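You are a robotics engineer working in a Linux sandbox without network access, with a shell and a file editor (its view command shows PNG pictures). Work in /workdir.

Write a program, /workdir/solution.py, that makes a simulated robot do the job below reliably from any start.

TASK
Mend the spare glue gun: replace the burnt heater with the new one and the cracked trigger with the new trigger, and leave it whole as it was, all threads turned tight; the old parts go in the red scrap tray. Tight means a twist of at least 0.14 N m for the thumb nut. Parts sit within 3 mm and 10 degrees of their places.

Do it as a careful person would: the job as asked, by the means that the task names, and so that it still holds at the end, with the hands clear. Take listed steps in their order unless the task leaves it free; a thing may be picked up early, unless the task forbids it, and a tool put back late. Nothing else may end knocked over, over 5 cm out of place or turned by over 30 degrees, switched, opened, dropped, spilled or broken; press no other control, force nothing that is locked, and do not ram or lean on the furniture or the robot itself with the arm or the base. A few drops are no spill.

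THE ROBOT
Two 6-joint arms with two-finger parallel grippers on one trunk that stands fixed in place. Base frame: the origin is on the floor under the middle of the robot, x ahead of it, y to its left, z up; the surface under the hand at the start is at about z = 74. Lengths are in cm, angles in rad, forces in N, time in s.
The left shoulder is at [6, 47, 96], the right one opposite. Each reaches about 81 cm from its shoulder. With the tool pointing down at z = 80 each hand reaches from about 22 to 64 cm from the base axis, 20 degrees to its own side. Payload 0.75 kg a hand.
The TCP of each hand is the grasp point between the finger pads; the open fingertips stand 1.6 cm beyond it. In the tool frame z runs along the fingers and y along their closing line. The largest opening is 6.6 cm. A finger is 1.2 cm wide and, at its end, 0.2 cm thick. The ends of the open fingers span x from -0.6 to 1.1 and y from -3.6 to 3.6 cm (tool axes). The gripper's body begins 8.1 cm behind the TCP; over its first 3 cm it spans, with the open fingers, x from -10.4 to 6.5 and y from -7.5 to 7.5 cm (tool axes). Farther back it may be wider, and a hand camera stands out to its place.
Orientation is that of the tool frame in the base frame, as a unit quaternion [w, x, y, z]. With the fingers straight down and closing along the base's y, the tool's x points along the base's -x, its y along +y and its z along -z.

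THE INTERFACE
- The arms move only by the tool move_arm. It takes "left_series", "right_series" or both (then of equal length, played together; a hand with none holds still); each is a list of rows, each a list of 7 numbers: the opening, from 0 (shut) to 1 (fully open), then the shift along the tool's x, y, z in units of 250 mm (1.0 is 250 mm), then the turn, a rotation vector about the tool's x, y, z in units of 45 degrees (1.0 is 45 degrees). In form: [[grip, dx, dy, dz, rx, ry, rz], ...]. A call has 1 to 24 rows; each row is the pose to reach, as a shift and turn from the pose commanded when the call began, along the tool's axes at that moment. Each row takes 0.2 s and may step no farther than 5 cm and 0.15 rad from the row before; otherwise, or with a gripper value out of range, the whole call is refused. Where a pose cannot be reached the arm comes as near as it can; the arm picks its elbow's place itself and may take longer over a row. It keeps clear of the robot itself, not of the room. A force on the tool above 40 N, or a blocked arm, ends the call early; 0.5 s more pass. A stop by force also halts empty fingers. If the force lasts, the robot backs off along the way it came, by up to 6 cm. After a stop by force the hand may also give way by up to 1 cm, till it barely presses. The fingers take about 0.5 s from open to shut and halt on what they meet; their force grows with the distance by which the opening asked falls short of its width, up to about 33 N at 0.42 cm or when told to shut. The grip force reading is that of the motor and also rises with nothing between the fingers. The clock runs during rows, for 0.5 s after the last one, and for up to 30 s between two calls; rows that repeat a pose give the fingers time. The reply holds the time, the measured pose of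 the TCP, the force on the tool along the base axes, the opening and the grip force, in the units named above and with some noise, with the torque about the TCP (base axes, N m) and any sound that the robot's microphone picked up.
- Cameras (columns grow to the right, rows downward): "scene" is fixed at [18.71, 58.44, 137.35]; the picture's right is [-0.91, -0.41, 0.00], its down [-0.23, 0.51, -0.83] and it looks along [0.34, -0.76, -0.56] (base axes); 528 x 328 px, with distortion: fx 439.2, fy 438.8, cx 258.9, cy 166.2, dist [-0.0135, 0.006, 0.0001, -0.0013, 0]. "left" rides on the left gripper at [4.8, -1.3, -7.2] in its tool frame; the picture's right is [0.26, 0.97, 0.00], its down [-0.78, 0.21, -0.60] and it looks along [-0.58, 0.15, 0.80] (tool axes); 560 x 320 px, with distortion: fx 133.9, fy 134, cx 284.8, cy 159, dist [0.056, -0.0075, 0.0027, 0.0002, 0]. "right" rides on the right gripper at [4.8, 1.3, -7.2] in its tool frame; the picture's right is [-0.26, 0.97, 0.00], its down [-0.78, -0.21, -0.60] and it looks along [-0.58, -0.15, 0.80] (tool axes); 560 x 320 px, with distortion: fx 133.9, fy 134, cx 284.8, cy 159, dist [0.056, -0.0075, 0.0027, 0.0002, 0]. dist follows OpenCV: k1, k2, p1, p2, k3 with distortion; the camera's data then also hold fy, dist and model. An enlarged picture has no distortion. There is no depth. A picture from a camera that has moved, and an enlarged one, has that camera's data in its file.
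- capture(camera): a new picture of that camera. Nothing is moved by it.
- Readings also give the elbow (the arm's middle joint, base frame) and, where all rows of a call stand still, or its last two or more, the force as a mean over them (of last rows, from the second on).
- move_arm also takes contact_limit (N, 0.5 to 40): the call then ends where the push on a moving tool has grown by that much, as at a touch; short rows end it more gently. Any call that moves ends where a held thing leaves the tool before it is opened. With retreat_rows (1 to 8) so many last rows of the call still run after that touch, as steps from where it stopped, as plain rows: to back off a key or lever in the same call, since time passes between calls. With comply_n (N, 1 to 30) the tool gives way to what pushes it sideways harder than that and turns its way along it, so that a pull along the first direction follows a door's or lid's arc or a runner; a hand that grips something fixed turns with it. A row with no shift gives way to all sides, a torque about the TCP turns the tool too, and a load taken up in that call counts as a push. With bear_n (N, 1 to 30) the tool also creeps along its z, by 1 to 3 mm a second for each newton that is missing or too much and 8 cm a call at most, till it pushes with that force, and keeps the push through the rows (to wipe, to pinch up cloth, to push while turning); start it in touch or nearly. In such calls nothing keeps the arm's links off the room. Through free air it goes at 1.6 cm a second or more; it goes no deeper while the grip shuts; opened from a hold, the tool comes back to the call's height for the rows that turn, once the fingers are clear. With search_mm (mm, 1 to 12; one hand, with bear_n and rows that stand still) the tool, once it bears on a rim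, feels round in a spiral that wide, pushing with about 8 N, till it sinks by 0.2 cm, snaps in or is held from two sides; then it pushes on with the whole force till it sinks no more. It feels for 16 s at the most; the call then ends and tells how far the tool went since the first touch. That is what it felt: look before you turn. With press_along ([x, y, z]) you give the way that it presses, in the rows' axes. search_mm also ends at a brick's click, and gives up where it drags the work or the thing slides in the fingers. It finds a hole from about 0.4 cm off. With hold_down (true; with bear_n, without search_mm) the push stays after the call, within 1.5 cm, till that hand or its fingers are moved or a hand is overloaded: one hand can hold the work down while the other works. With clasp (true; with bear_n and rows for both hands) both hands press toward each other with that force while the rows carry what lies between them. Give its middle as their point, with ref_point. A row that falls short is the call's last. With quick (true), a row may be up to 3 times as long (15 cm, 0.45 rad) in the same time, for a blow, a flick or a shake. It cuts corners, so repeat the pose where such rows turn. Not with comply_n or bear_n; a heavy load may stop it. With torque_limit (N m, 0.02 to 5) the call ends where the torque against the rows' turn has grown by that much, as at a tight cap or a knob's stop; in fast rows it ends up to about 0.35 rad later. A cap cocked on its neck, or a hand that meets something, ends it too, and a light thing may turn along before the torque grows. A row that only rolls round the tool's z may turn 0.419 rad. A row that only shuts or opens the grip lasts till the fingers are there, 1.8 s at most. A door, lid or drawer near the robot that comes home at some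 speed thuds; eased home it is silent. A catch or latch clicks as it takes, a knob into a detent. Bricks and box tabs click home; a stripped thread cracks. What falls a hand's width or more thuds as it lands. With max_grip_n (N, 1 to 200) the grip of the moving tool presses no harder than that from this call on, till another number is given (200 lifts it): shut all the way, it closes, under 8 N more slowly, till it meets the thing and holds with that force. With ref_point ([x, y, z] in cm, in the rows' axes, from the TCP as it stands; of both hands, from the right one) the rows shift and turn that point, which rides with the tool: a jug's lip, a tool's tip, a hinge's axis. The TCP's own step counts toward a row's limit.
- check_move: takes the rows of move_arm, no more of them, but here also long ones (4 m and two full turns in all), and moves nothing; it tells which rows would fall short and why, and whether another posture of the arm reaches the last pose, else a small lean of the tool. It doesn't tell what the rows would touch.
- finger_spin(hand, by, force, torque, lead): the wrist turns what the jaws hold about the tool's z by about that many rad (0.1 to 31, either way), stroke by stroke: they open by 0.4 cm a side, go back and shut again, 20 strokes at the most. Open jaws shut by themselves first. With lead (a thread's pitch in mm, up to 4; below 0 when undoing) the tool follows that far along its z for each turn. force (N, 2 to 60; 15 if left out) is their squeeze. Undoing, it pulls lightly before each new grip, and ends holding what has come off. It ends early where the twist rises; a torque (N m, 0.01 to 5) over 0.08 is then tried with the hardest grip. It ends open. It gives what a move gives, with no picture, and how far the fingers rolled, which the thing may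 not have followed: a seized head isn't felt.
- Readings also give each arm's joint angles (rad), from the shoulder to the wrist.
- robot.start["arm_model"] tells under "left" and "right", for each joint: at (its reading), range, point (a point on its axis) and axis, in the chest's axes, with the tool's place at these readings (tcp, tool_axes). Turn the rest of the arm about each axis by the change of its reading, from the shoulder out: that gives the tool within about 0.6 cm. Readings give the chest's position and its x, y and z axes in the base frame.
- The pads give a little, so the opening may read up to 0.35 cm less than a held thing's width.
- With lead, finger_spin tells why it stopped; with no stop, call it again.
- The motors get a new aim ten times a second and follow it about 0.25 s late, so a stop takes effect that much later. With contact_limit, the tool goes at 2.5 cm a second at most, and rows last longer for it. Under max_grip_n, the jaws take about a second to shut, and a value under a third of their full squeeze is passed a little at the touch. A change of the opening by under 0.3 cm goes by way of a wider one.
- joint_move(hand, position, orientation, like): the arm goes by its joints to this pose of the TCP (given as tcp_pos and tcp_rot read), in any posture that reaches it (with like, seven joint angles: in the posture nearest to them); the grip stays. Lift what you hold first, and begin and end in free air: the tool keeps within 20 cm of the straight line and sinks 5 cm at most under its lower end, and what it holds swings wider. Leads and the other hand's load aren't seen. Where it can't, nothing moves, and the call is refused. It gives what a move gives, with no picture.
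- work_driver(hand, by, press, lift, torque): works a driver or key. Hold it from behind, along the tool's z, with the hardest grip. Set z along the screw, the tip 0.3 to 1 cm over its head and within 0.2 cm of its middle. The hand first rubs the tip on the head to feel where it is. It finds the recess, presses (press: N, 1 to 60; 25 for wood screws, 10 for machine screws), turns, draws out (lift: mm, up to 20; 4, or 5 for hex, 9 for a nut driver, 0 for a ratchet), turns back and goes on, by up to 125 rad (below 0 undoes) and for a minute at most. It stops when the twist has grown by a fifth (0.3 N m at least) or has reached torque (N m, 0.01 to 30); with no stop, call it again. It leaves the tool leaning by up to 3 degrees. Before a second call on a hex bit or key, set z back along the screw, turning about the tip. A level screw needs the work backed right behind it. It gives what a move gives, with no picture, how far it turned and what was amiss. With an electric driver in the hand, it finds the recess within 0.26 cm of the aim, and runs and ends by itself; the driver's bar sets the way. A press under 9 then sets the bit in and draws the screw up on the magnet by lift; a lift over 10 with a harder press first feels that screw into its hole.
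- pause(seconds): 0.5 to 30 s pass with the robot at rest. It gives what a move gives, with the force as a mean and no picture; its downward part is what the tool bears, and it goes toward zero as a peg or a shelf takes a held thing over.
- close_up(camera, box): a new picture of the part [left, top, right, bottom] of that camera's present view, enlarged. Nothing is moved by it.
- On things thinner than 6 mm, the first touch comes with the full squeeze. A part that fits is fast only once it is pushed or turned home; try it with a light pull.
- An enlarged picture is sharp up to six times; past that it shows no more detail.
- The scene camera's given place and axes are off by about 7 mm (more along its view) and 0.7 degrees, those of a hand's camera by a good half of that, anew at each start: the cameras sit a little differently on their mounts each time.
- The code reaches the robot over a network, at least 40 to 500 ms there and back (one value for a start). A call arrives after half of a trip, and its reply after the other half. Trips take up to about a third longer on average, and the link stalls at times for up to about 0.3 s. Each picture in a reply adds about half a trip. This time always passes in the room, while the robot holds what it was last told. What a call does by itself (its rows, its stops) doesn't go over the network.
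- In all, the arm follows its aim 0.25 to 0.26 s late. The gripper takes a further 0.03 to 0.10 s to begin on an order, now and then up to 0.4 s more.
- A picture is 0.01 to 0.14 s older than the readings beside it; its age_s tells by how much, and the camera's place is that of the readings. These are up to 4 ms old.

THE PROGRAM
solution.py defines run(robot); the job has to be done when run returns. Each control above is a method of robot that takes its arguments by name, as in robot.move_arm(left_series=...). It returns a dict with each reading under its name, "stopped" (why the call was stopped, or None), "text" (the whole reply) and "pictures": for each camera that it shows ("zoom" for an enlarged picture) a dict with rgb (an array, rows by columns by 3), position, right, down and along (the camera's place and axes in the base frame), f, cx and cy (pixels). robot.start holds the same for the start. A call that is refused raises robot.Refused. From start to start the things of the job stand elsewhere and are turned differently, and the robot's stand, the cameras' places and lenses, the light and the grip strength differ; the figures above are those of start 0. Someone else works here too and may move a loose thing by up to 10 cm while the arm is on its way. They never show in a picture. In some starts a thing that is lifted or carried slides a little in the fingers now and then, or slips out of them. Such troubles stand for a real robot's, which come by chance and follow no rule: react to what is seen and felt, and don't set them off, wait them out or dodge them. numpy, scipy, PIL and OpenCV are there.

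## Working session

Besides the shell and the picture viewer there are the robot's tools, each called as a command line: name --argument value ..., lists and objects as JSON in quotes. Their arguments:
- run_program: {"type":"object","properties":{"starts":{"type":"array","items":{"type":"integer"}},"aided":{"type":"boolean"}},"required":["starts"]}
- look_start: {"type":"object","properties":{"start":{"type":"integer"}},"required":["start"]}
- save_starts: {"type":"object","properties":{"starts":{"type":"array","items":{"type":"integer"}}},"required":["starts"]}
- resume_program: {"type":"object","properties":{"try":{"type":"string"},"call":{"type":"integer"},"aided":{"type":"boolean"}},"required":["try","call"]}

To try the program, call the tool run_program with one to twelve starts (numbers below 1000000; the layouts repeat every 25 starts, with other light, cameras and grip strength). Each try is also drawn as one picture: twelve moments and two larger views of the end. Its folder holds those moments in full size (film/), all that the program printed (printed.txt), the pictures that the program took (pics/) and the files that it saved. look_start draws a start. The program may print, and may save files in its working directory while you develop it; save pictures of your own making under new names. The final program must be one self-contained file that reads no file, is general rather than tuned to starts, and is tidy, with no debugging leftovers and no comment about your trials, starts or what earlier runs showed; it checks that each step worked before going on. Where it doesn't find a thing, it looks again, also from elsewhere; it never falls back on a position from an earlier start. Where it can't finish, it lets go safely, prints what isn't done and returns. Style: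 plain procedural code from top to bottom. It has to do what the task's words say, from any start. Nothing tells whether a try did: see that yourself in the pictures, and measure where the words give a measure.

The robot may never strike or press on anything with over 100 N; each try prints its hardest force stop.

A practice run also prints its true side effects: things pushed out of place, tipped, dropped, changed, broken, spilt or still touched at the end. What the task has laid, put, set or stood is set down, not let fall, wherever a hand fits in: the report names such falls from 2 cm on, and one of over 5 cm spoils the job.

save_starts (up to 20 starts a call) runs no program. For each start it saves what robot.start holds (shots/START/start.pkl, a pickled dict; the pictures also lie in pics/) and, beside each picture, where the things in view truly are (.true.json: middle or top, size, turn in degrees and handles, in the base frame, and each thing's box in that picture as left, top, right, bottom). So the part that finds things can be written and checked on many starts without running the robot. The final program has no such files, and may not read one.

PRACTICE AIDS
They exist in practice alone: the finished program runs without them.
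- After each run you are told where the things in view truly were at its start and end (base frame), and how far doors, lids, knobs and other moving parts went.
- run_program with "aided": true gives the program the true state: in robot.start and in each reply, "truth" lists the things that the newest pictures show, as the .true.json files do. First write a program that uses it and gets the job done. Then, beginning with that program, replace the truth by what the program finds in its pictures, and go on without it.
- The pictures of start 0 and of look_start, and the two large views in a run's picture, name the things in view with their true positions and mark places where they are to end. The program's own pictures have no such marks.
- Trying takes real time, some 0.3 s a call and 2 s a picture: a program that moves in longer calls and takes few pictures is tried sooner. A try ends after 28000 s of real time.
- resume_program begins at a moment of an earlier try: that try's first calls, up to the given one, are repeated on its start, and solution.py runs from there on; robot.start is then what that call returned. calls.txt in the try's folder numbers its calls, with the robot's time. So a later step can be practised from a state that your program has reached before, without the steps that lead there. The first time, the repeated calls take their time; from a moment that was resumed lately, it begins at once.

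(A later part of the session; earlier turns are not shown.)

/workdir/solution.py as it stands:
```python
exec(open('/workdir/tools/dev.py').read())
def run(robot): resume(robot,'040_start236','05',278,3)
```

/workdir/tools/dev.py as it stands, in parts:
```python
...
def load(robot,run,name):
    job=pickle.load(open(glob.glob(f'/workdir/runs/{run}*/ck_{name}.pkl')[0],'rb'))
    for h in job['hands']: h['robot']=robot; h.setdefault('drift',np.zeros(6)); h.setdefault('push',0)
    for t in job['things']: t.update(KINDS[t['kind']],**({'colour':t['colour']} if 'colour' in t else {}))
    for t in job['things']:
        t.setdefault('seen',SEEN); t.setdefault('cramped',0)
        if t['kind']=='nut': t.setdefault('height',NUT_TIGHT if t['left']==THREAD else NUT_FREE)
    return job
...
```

```bash
cd /workdir; head -32 runs/041_start236/printed.txt | cut -c1-230
```

```text
  plan new trigger right [ 46.76 -34.22  75.83] rv[-125.2 -121.2   -8.8] [33.46 -3.98 75.52] rv[ -0.    0.  -88.6] True False 388.4
   see new trigger [28.58 14.91 -1.27] rv[-0.1  0.3 95.1] 0.56 level [0.05 0.02 0.33] 0.83 loose [0.03 0.02 0.33] rv[ 0.1  0.7 -0.4] 0.84
Again: the fingers don't get round the new trigger
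  plan new trigger right [ 48.65 -31.27  76.51] rv[-23.5 170.8   1.8] [27.67 -3.08 75.17] rv[  0.   -0.  151.4] True True 398.3
   see new trigger [28.43 14.78 -1.06] rv[-0.1  0.7 94.9] 0.8 level [-0.   -0.   -0.01] 0.81 loose [-0.01  0.   -0.  ] rv[0.1 0.5 0. ] 0.81
   gripped new trigger 0.79 [-0.02 -0.06 -0.21] [-0.03 -0.02 -0.21] [ 0.36  0.6   1.77 -0.01  0.64  0.09]
   load [-0.04 -0.01  0.03] rv[-0.5 -0.8  0.6] 0.73 loose [ 0.05  0.03 -0.08] rv[ 0.5 -0.9 -0.7] 0.74
   lower [-0.01  0.04  0.02] ([0.02, -0.0, 0.16], 0.9) ([0.07, 0.03, 0.01], 5.9)
   see new trigger [-0.67 -3.54 -0.06] rv[  -0.6   -0.4 -120.1] 0.84 level [ 0.01 -0.   -0.  ] 0.84 loose [ 0.01 -0.   -0.  ] rv[-0.  -0.4 -0. ] 0.84
  plan new trigger right [29.2  -0.85 77.21] rv[  79.2 -161.2   -0.7] [33.46 -3.98 75.52] rv[ -0.    0.  -88.6] True False 422.2
   see new trigger [-0.79 -3.54 -0.04] rv[  -0.2   -0.2 -119.9] 0.82 level [0.   0.   0.01] 0.85 loose [-0.01 -0.    0.  ] rv[-0.   0.7  0. ] 0.84
   gripped new trigger 1.41 [0.07 0.04 0.11] [0.17 0.11 0.3 ] [ 1.11  0.81  1.28 -0.    1.04  0.19]
   load [0.03 0.02 0.  ] rv[ 0.2 -0.  -0.2] 0.78 loose [0.02 0.02 0.  ] rv[0.  0.5 0.2] 0.78
   gun [31.17 -3.75 75.07] rv[ -0.    0.  -88.6] 0.84
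   load [0.   0.   0.01] rv[ 0.1 -0.1 -0. ] 0.77 loose [ 0.    0.   -0.04] rv[-0.3  0.3 -0. ] 0.81
   gun [31.27 -3.79 75.1 ] rv[  0.1   0.1 -88.7] 0.78
   lower [ 0.   -0.01  0.01] ([0.21, 0.27, 1.73], 0.4) ([0.2, 0.23, 1.64], 6.1)
   load [0.01 0.   0.01] rv[ 0.1 -0.1 -0. ] 0.78 loose [ 0.01  0.01 -0.04] rv[-0.1  0.5 -0. ] 0.8
   gun [31.28 -3.78 75.08] rv[  0.1   0.1 -88.7] 0.79
   lower [-0.12 -0.17 -0.17] ([-0.1, -0.15, 1.02], 1.2) ([0.0, 0.01, 1.03], 0.8) ([-0.04, -0.1, 0.32], 1.5) ([-0.03, -0.1, 0.01], 2.0) ([0.02, 0.0, -0.02], 9.1)
   gun [31.27 -3.77 75.05] rv[  0.1   0.1 -88.6] 0.79
   see new trigger [0.46 2.21 0.35] rv[ 0.1  0.  -0.8] 0.73 level [-0.    0.01  0.05] 0.75 loose [-0.01  0.05  0.1 ] rv[2.4 0.6 0.2] 0.82
## checkpoint 04 at call 351, t=458.6
   next: put back link 
   gun [31.31 -3.89 74.98] rv[  0.1   0.1 -88.5] 0.79
   see feeder [4.19 4.87 0.33] rv[ 0.  -0.   0.2] 0.92 level [-0.01 -0.    0.05] 0.93 loose [ 0.14  0.03 -0.1 ] rv[ 1.2 -5.6 -0. ] 0.96
  plan link right [ 26.56 -14.93  77.01] rv[-179.9   -2.4    0.1] [35.06 -6.98 76.8 ] rv[  0.1   0.  -38.3] True False 458.6
   see link [10.88 -4.68  0.36] rv[  0.   -0.1 -90.1] 0.72 level [-0.01  0.    0.01] 0.72 loose [-0.01 -0.    0.02] rv[-0.4  0.3 -0. ] 0.75
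   gripped link 1.01 [-0.03 -0.04 -0.05] [-0.03 -0.03 -0.04] [ 1.    0.47  1.98 -0.    0.69 -2.16]
   load [-0.05  0.04 -0.  ] rv[-0.  -0.  -0.6] 0.79 loose [0.03 0.03 0.05] rv[-0.  -0.3  0.6] 0.8
   gun [31.2  -3.66 75.06] rv[ -0.2   0.  -88.7] 0.61
   load [-0.  0. -0.] rv[-0.  -0.   0.1] 0.78 loose [-0.    0.    0.01] rv[ 0.1 -0.1 -0.1] 0.78
```

```bash
cd /workdir; cp -r src src_bak_1250; cat tools/build.py; python3 tools/build.py; python3 -m py_compile solution.py; sed -n 1,60p solution.py; grep -n "DEV\|open(\|ps(\|job_clock\|pickle" solution.py; python3 - <<'E'
import ast,builtins
src=open('/workdir/solution.py').read(); t=ast.parse(src)
defs={n.name for n in t.body if isinstance(n,(ast.FunctionDef,ast.ClassDef))}
consts={x.id for n in t.body if isinstance(n,ast.Assign) for tt in n.targets for x in ast.walk(tt) if isinstance(x,ast.Name)}
loads=[x.id for x in ast.walk(t) if isinstance(x,ast.Name) and isinstance(x.ctx,ast.Load)]
print('unused',[d for d in defs|consts if d not in loads])
stores={x.id for x in ast.walk(t) if isinstance(x,ast.Name) and isinstance(x.ctx,ast.Store)}|{a.arg for x in ast.walk(t) if isinstance(x,ast.arguments) for a in x.args+x.kwonlyargs+[y for y in (x.vararg,x.kwarg) if y]}
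imps={(a.asname or a.name).split('.')[0] for x in ast.walk(t) if isinstance(x,(ast.Import,ast.ImportFrom)) for a in x.names}
alld={x.name for x in ast.walk(t) if isinstance(x,(ast.FunctionDef,ast.ClassDef))}|{x.name for x in ast.walk(t) if isinstance(x,ast.ExceptHandler) and x.name}
print('undefined',set(loads)-alld-stores-imps-set(dir(builtins)), 'unused imports',imps-set(loads))
print('longest',max(map(len,src.split('\n'))))
E
```

```text
"""build.py [out]: the self-contained program"""
import glob,re,sys
parts=[]
for f in sorted(glob.glob('/workdir/src/*.py')):
    parts.append(''.join(l for l in open(f) if not l.rstrip().endswith('# DEV')).strip('\n'))
text=open('/workdir/tools/header.txt').read()+'\n\n\n'.join(parts)+'\n'
open(sys.argv[1] if len(sys.argv)>1 else '/workdir/solution.py','w').write(text)
compile(text,'solution','exec'); print(len(text.split('\n')),'lines')
1877 lines
"""Mends the glue gun: nuts, cover and link off, old heater and trigger into the scrap tray, new ones in, and all back together.

The things are found by fitting their shapes to the hand cameras' pictures; every step is checked by a picture or by the readings."""
import cv2
import numpy as np
from scipy.optimize import least_squares
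from scipy.spatial import cKDTree
from scipy.spatial.transform import Rotation

# ---------------------------------------------------------------- poses (4 x 4 matrices, cm)

inv = np.linalg.inv
norm = np.linalg.norm


def pose(p=(0, 0, 0), R=np.eye(3)):
    M = np.eye(4)
    M[:3, :3], M[:3, 3] = R, p
    return M


def rot(v):
    return cv2.Rodrigues(np.asarray(v, float))[0]


def rotvec(R):
    return Rotation.from_matrix(R[:3, :3]).as_rotvec()


def flat(x=0.0, y=0.0, z=0.0, yaw=0.0):
    """A level pose; yaw is in degrees."""
    return pose((x, y, z), rot([0, 0, np.radians(yaw)]))


def yaw_of(M):
    return np.degrees(np.arctan2(M[1, 0] - M[0, 1], M[0, 0] + M[1, 1]))


def tilt_of(M):
    return np.degrees(np.arccos(np.clip(M[2, 2], -1, 1)))


def wrap(degrees):
    return (degrees + 180) % 360 - 180


def apply(M, points):
    return np.asarray(points, float) @ M[:3, :3].T + M[:3, 3]


def unit(v):
    return v / np.maximum(norm(v, axis=-1, keepdims=True), 1e-12)


def heading(degrees):
    return np.array([np.cos(np.radians(degrees)), np.sin(np.radians(degrees)), 0])


def raised(M, height):
    return pose((0, 0, height)) @ M
1482:def rough_grips(thing):
1502:    grips, thing["width"], leaning = rough_grips(thing)
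unused ['run']
undefined set() unused imports set()
longest 153
```

run_program --starts '[240,241,242,243,244]'

```text
start 240: the program ran to its end; ended at 1023 s after 636 calls; force stops 0; side effects: none; picture: runs/042_start240/film.png
truly, at the start (base frame, cm): new heater middle [50.0, -15.6, 76.2], turned -105.0 degrees; new trigger middle [30.6, -17.2, 76.2], turned 108.0 degrees; glue gun cover middle [43.2, -0.7, 77.3], turned -90.0 degrees; thumb nut middle [49.4, -1.5, 78.7], turned -90.0 degrees; thumb nut middle [38.8, -6.2, 78.7], turned -90.0 degrees; burnt heater middle [48.2, 4.4, 76.5], turned -90.0 degrees; cracked trigger middle [43.2, -1.6, 76.4], turned -90.0 degrees; red scrap tray top [33.5, -28.5, 75.6], turned 90.0 degrees; beige project board middle [40.5, 0.0, 75.0], turned -90.0 degrees; glue gun body middle [43.2, -0.8, 77.1], turned -90.0 degrees; red scrap tray middle [33.5, -28.5, 76.4], turned -90.0 degrees; glue gun leaflet middle [72.8, -3.3, 87.3], turned -80.0 degrees
truly, at the end (base frame, cm): new heater middle [48.3, 4.5, 76.5], turned -90.0 degrees; new trigger middle [43.2, -1.5, 76.4], turned -90.0 degrees; stick feeder middle [48.3, -4.9, 76.5], turned -90.0 degrees; trigger link middle [30.5, -7.8, 75.6], turned -29.0 degrees; glue gun cover middle [35.3, 12.2, 76.0], turned -59.0 degrees; thumb nut middle [44.4, -12.3, 75.8], turned -66.0 degrees; thumb nut middle [40.6, -15.9, 75.8], turned -152.0 degrees; burnt heater middle [34.1, -25.0, 76.6], turned 0.0 degrees; cracked trigger middle [35.6, -31.9, 76.6], turned -89.0 degrees; red scrap tray top [33.5, -28.5, 75.6], turned 90.0 degrees; red scrap tray middle [33.5, -28.5, 76.4], turned -90.0 degrees
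Again: the link has shifted in the fingers
Again: the fingers don't get round the link
Again: the fingers don't get round the link
Again: the fingers don't get round the link
Again: the fingers don't get round the link
Again: the fingers don't get round the link
Again: the fingers don't get round the link
Again: the fingers don't get round the link
Again: the fingers don't get round the link
Again: the fingers don't get round the link
Again: the fingers don't get round the link
Stopped: the link didn't get to its place.
Not done: put back the link, put back the cover, do up the upper nut, do up the lower nut

start 241: the program ran to its end; ended at 1199 s after 713 calls; force stops 0; side effects: none; picture: runs/042_start241/film.png
truly, at the start (base frame, cm): new heater middle [53.8, -21.0, 76.2], turned -64.0 degrees; new trigger middle [50.2, -31.7, 76.2], turned -96.0 degrees; glue gun cover middle [43.2, -0.7, 77.3], turned -90.0 degrees; thumb nut middle [49.4, -1.5, 78.7], turned -90.0 degrees; thumb nut middle [38.8, -6.2, 78.7], turned -90.0 degrees; burnt heater middle [48.2, 4.4, 76.5], turned -90.0 degrees; cracked trigger middle [43.2, -1.6, 76.4], turned -90.0 degrees; red scrap tray top [33.5, -28.5, 75.6], turned 90.0 degrees; beige project board middle [40.5, 0.0, 75.0], turned -90.0 degrees; glue gun body middle [43.2, -0.8, 77.1], turned -90.0 degrees; red scrap tray middle [33.5, -28.5, 76.4], turned -90.0 degrees; glue gun leaflet middle [70.9, 1.4, 87.3], turned -83.0 degrees
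truly, at the end (base frame, cm): new heater middle [48.3, 4.4, 76.5], turned -92.0 degrees; new trigger middle [43.2, -1.4, 76.4], turned -95.0 degrees; glue gun cover middle [43.2, -0.7, 77.3], turned -91.0 degrees; thumb nut middle [49.4, -1.6, 78.7], turned -173.0 degrees; thumb nut middle [38.7, -6.1, 78.7], turned -27.0 degrees; burnt heater middle [34.3, -24.8, 76.6], turned 0.0 degrees; cracked trigger middle [35.5, -31.9, 76.6], turned -91.0 degrees; red scrap tray top [33.5, -28.5, 75.6], turned 90.0 degrees; red scrap tray middle [33.5, -28.5, 76.4], turned -90.0 degrees
Again: the lower nut isn't where it was
The glue gun is mended.

start 242: the program ran to its end; ended at 923 s after 597 calls; force stops 0; side effects: none; picture: runs/042_start242/film.png
truly, at the start (base frame, cm): new heater middle [42.8, -17.3, 76.2], turned 1.0 degrees; new trigger middle [50.7, -26.9, 76.2], turned -115.0 degrees; glue gun cover middle [43.2, -5.7, 77.3], turned -90.0 degrees; thumb nut middle [49.4, -6.5, 78.7], turned -90.0 degrees; thumb nut middle [38.8, -11.2, 78.7], turned -90.0 degrees; burnt heater middle [48.2, -0.6, 76.5], turned -90.0 degrees; cracked trigger middle [43.2, -6.6, 76.4], turned -90.0 degrees; red scrap tray top [33.5, -33.5, 75.6], turned 90.0 degrees; red scrap tray middle [33.5, -33.5, 76.4], turned -90.0 degrees; beige project board middle [40.5, -5.0, 75.0], turned -90.0 degrees; glue gun body middle [43.2, -5.8, 77.1], turned -90.0 degrees; glue gun leaflet middle [72.7, -12.0, 87.3], turned -101.0 degrees
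truly, at the end (base frame, cm): new heater middle [48.2, -0.7, 76.5], turned -90.0 degrees; new trigger middle [43.1, -6.5, 76.4], turned -94.0 degrees; glue gun cover middle [43.2, -5.8, 77.3], turned -91.0 degrees; thumb nut middle [49.3, -6.6, 78.7], turned 3.0 degrees; thumb nut middle [38.7, -11.2, 78.7], turned 112.0 degrees; burnt heater middle [34.3, -30.0, 76.6], turned 0.0 degrees; cracked trigger middle [35.6, -36.9, 76.6], turned -90.0 degrees; red scrap tray top [33.5, -33.5, 75.6], turned 90.0 degrees; red scrap tray middle [33.5, -33.5, 76.4], turned -90.0 degrees; glue gun body middle [43.2, -5.8, 77.1], turned -90.0 degrees
Again: the upper nut isn't where it was
The glue gun is mended.

start 243: the program ran to its end; ended at 1417 s after 798 calls; force stops 0; side effects: none; picture: runs/042_start243/film.png
truly, at the start (base frame, cm): new heater middle [53.3, -33.3, 76.2], turned -170.0 degrees; new trigger middle [46.7, -27.4, 76.2], turned 85.0 degrees; glue gun cover middle [43.3, -0.7, 77.3], turned -90.0 degrees; thumb nut middle [49.4, -1.5, 78.7], turned -90.0 degrees; thumb nut middle [38.8, -6.2, 78.7], turned -90.0 degrees; burnt heater middle [48.2, 4.4, 76.5], turned -90.0 degrees; cracked trigger middle [43.2, -1.6, 76.4], turned -90.0 degrees; red scrap tray top [33.5, -28.5, 75.6], turned 90.0 degrees; beige project board middle [40.5, 0.0, 75.0], turned -90.0 degrees; glue gun body middle [43.3, -0.7, 77.1], turned -90.0 degrees; red scrap tray middle [33.5, -28.5, 76.4], turned -90.0 degrees; glue gun leaflet middle [70.5, 7.0, 87.3], turned -84.0 degrees
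truly, at the end (base frame, cm): new heater middle [48.3, 4.3, 76.5], turned -91.0 degrees; new trigger middle [43.2, -1.5, 76.4], turned -91.0 degrees; glue gun cover middle [43.3, -0.7, 77.3], turned -91.0 degrees; thumb nut middle [49.4, -1.5, 78.7], turned -179.0 degrees; thumb nut middle [38.7, -6.1, 78.7], turned 106.0 degrees; burnt heater middle [34.3, -24.8, 76.6], turned 0.0 degrees; cracked trigger middle [35.8, -31.7, 76.6], turned -90.0 degrees; red scrap tray top [33.6, -28.4, 75.6], turned 90.0 degrees; red scrap tray middle [33.6, -28.4, 76.4], turned -90.0 degrees
The glue gun is mended.

start 244: the program ran to its end; ended at 1077 s after 684 calls; force stops 0; side effects: none; picture: runs/042_start244/film.png
truly, at the start (base frame, cm): new heater middle [44.3, -30.9, 76.2], turned 107.0 degrees; new trigger middle [48.0, -14.0, 76.2], turned 176.0 degrees; glue gun cover middle [43.2, -0.7, 77.3], turned -90.0 degrees; thumb nut middle [49.4, -1.5, 78.7], turned -90.0 degrees; thumb nut middle [38.8, -6.2, 78.7], turned -90.0 degrees; burnt heater middle [48.2, 4.4, 76.5], turned -90.0 degrees; cracked trigger middle [43.2, -1.6, 76.4], turned -90.0 degrees; red scrap tray top [33.5, -28.5, 75.6], turned 90.0 degrees; red scrap tray middle [33.5, -28.5, 76.4], turned -90.0 degrees; beige project board middle [40.5, 0.0, 75.0], turned -90.0 degrees; glue gun body middle [43.2, -0.8, 77.1], turned -90.0 degrees; glue gun leaflet middle [72.6, -6.4, 87.3], turned -89.0 degrees
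truly, at the end (base frame, cm): new heater middle [48.2, 4.4, 76.5], turned -90.0 degrees; new trigger middle [43.1, -1.6, 76.4], turned -91.0 degrees; glue gun cover middle [43.2, -0.8, 77.3], turned -90.0 degrees; thumb nut middle [49.3, -1.6, 78.7], turned -67.0 degrees; thumb nut middle [38.7, -6.2, 78.7], turned 114.0 degrees; burnt heater middle [34.2, -24.9, 76.6], turned 0.0 degrees; cracked trigger middle [35.7, -31.9, 76.6], turned -90.0 degrees; red scrap tray top [33.5, -28.5, 75.6], turned 90.0 degrees; red scrap tray middle [33.5, -28.5, 76.4], turned -90.0 degrees
Again: the new trigger isn't where it was
The glue gun is mended.
```

```bash
cd /workdir; cp solution.py sol_v1.py; ls runs/042_start240; ls runs/042_start240/pics | grep png | tail -32 | tr '\n' ' '; sed -n '400,500p' runs/042_start240/calls.txt | tr '\n' ';' | cut -c1-3000; cat runs/042_start240/pics/$(ls runs/042_start240/pics | grep json | tail -1)
```

```text
calls.txt
film
film.png
pics
printed.txt
solution.py
394_zoom.png 407_zoom.png 421_zoom.png 435_zoom.png 445_zoom.png 449_zoom.png 457_zoom.png 460_zoom.png 471_zoom.png 494_zoom.png 495_zoom.png 499_zoom.png 506_zoom.png 509_zoom.png 518_zoom.png 523_zoom.png 524_zoom.png 526_zoom.png 528_zoom.png 530_zoom.png 532_zoom.png 534_zoom.png 537_zoom.png 552_zoom.png 571_zoom.png 587_zoom.png 602_zoom.png 616_zoom.png 630_zoom.png 645_zoom.png 659_zoom.png 675_zoom.png 400 724.8 s joint_move;401 725.2 s close_up;402 726.6 s joint_move;403 727.8 s joint_move;404 728.9 s joint_move;405 731.0 s move_arm;406 732.7 s move_arm;407 738.5 s move_arm;408 738.9 s close_up;409 740.3 s joint_move;410 741.5 s joint_move;411 741.9 s close_up;412 743.2 s joint_move;413 744.4 s joint_move;414 745.5 s joint_move;415 746.6 s joint_move;416 747.8 s joint_move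;417 748.9 s joint_move;418 750.0 s joint_move;419 751.1 s joint_move;420 752.2 s joint_move;421 753.4 s joint_move;422 753.8 s close_up;423 755.2 s joint_move;424 756.3 s joint_move;425 757.4 s joint_move;426 758.5 s joint_move;427 759.7 s joint_move;428 760.8 s joint_move;429 761.9 s joint_move;430 763.0 s joint_move;431 764.2 s joint_move;432 765.3 s joint_move;433 766.4 s joint_move;434 767.5 s joint_move;435 768.7 s joint_move;436 769.8 s joint_move;437 770.9 s joint_move;438 772.0 s joint_move;439 773.2 s joint_move;440 774.3 s joint_move;441 775.8 s move_arm;442 776.9 s joint_move;443 778.1 s joint_move;444 778.5 s close_up;445 779.2 s close_up;446 780.6 s joint_move;447 783.0 s move_arm;448 784.2 s joint_move;449 784.6 s close_up;450 786.0 s joint_move;451 787.1 s joint_move;452 788.2 s joint_move;453 790.3 s move_arm;454 792.0 s move_arm;455 794.1 s move_arm;456 794.5 s close_up;457 802.4 s move_arm;458 803.5 s move_arm;459 803.9 s close_up;460 805.2 s joint_move;461 806.4 s joint_move;462 807.6 s joint_move;463 808.7 s joint_move;464 809.8 s joint_move;465 811.1 s move_arm;466 812.2 s joint_move;467 813.4 s joint_move;468 813.8 s close_up;469 815.8 s move_arm;470 818.9 s move_arm;471 823.3 s move_arm;472 823.6 s close_up;473 824.3 s close_up;474 827.6 s move_arm;475 828.0 s close_up;476 831.2 s move_arm;477 831.6 s close_up;478 835.9 s move_arm;479 836.3 s close_up;480 839.9 s move_arm;481 840.3 s close_up;482 843.7 s move_arm;483 844.1 s close_up;484 848.6 s move_arm;485 849.8 s joint_move;486 850.2 s close_up;487 852.2 s move_arm;488 853.3 s joint_move;489 854.4 s joint_move;490 855.5 s joint_move;491 856.6 s joint_move;492 857.7 s joint_move;493 858.8 s joint_move;494 859.9 s joint_move;495 861.6 s move_arm;496 863.3 s move_arm;497 864.7 s move_arm;498 865.9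 s joint_move;499 866.2 s close_up;500 868.2 s move_arm;
{"position": [32.01, -6.92, 87.26], "right": [-0.2547, -0.9597, 0.1193], "down": [-0.9197, 0.2785, 0.2768], "along": [-0.2988, -0.0392, -0.9535], "f": 763.6, "cx": 276.0, "cy": 249.8, "age_s": 0.026}
```

View /workdir/runs/042_start240/film.png

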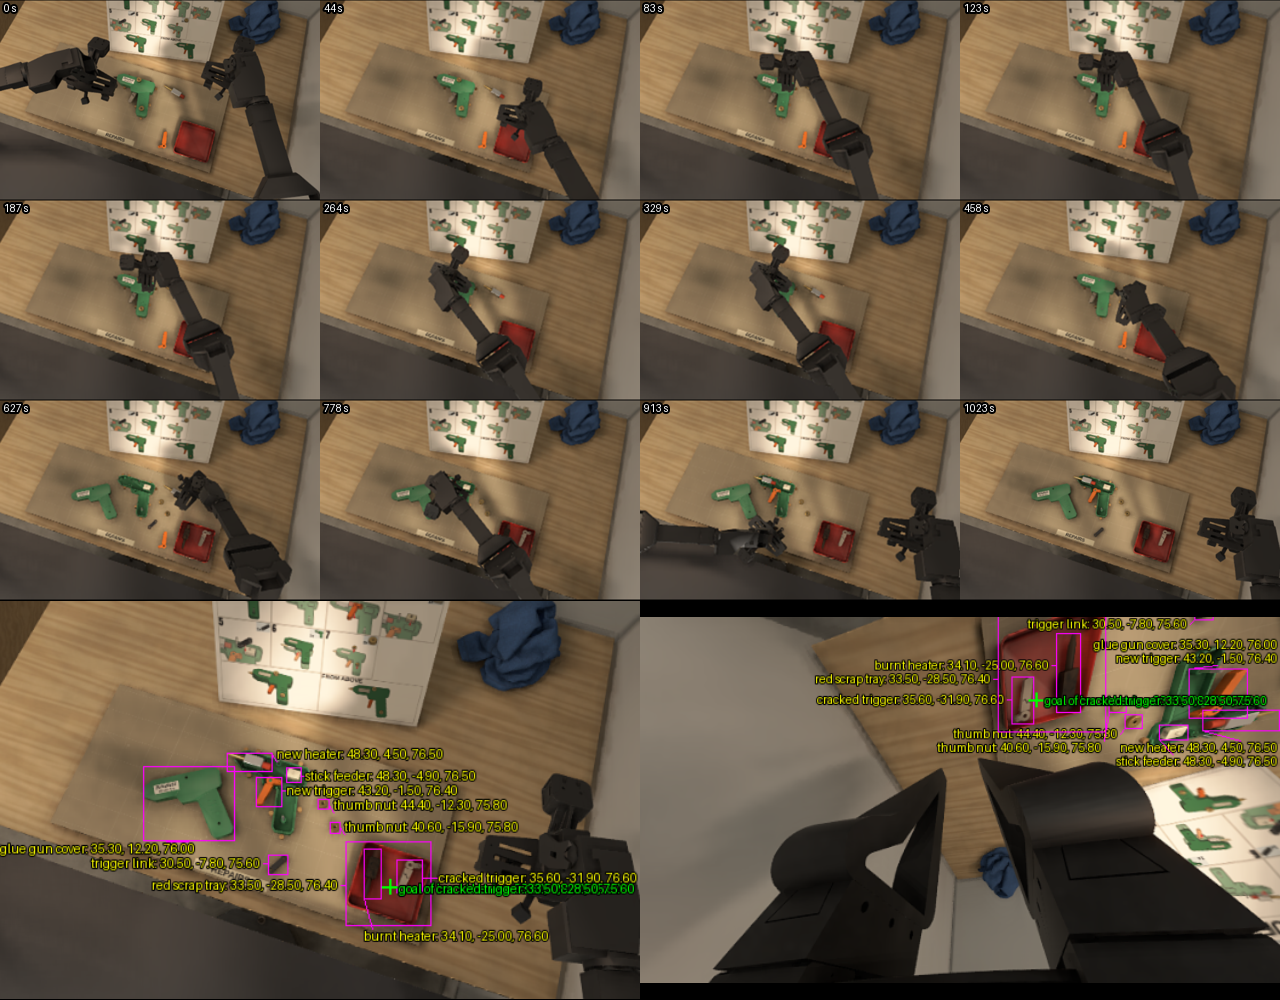

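```bash
cd /workdir; python3 - <<'E'
import cv2,glob,numpy as np,json
d='/workdir/runs/042_start240/pics/'
ns=['499','506','509','518','537','552','571','587','675']
ims=[]
for n in ns:
    im=cv2.imread(d+n+'_zoom.png'); im=(255*(im/255.)**.7).astype('u1'); cv2.putText(im,n,(4,16),0,.5,(255,255,255),1); ims.append(cv2.resize(im,(560,320)))
    j=json.load(open(d+n+'_zoom.json')); print(n,j['position'],j['along'],j['f'])
cv2.imwrite('/workdir/view/a.png',np.vstack([np.hstack(ims[k:k+3]) for k in (0,3,6)]))
E
sed -n '484,640p' runs/042_start240/calls.txt | awk '{printf "%s:%s ", $1, substr($4,1,1)}'
```

```text
499 [38.0, -15.09, 86.54] [-0.3881, 0.312, -0.8672] 811.0
506 [49.65, -7.88, 89.0] [-0.3421, 0.3712, -0.8633] 394.4
509 [28.7, -6.18, 90.04] [0.3113, -0.3361, -0.8889] 751.4
518 [28.73, -6.1, 86.97] [0.3125, -0.3429, -0.8859] 796.1
537 [31.9, -7.38, 87.11] [-0.2861, -0.0204, -0.958] 750.4
552 [31.78, -7.18, 87.22] [-0.2886, -0.018, -0.9573] 777.4
571 [31.92, -7.05, 87.24] [-0.2875, -0.0236, -0.9575] 763.6
587 [31.86, -6.92, 87.15] [-0.2946, -0.028, -0.9552] 763.6
675 [32.01, -6.92, 87.26] [-0.2988, -0.0392, -0.9535] 763.6
484:m 485:j 486:c 487:m 488:j 489:j 490:j 491:j 492:j 493:j 494:j 495:m 496:m 497:m 498:j 499:c 500:m 501:j 502:j 503:j 504:j 505:j 506:j 507:j 508:j 509:j 510:m 511:j 512:m 513:m 514:j 515:c 516:j 517:j 518:j 519:j 520:j 521:j 522:j 523:j 524:j 525:j 526:m 527:m 528:m 529:j 530:c 531:j 532:j 533:j 534:j 535:j 536:j 537:m 538:j 539:j 540:m 541:m 542:j 543:c 544:j 545:j 546:j 547:j 548:j 549:j 550:m 551:j 552:j 553:m 554:m 555:j 556:c 557:j 558:j 559:j 560:j 561:m 562:j 563:j 564:j 565:j 566:m 567:m 568:j 569:c 570:j 571:j 572:j 573:j 574:m 575:j 576:j 577:j 578:j 579:m 580:m 581:j 582:c 583:j 584:j 585:j 586:j 587:j 588:j 589:m 590:j 591:j 592:m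 593:m 594:j 595:c 596:j 597:j 598:j 599:m 600:m 601:m 602:j 603:j 604:j 605:m 606:m 607:j 608:c 609:m 610:j 611:j 612:j 613:j 614:j 615:m 616:j 617:j 618:m 619:j 620:m 621:m 
```

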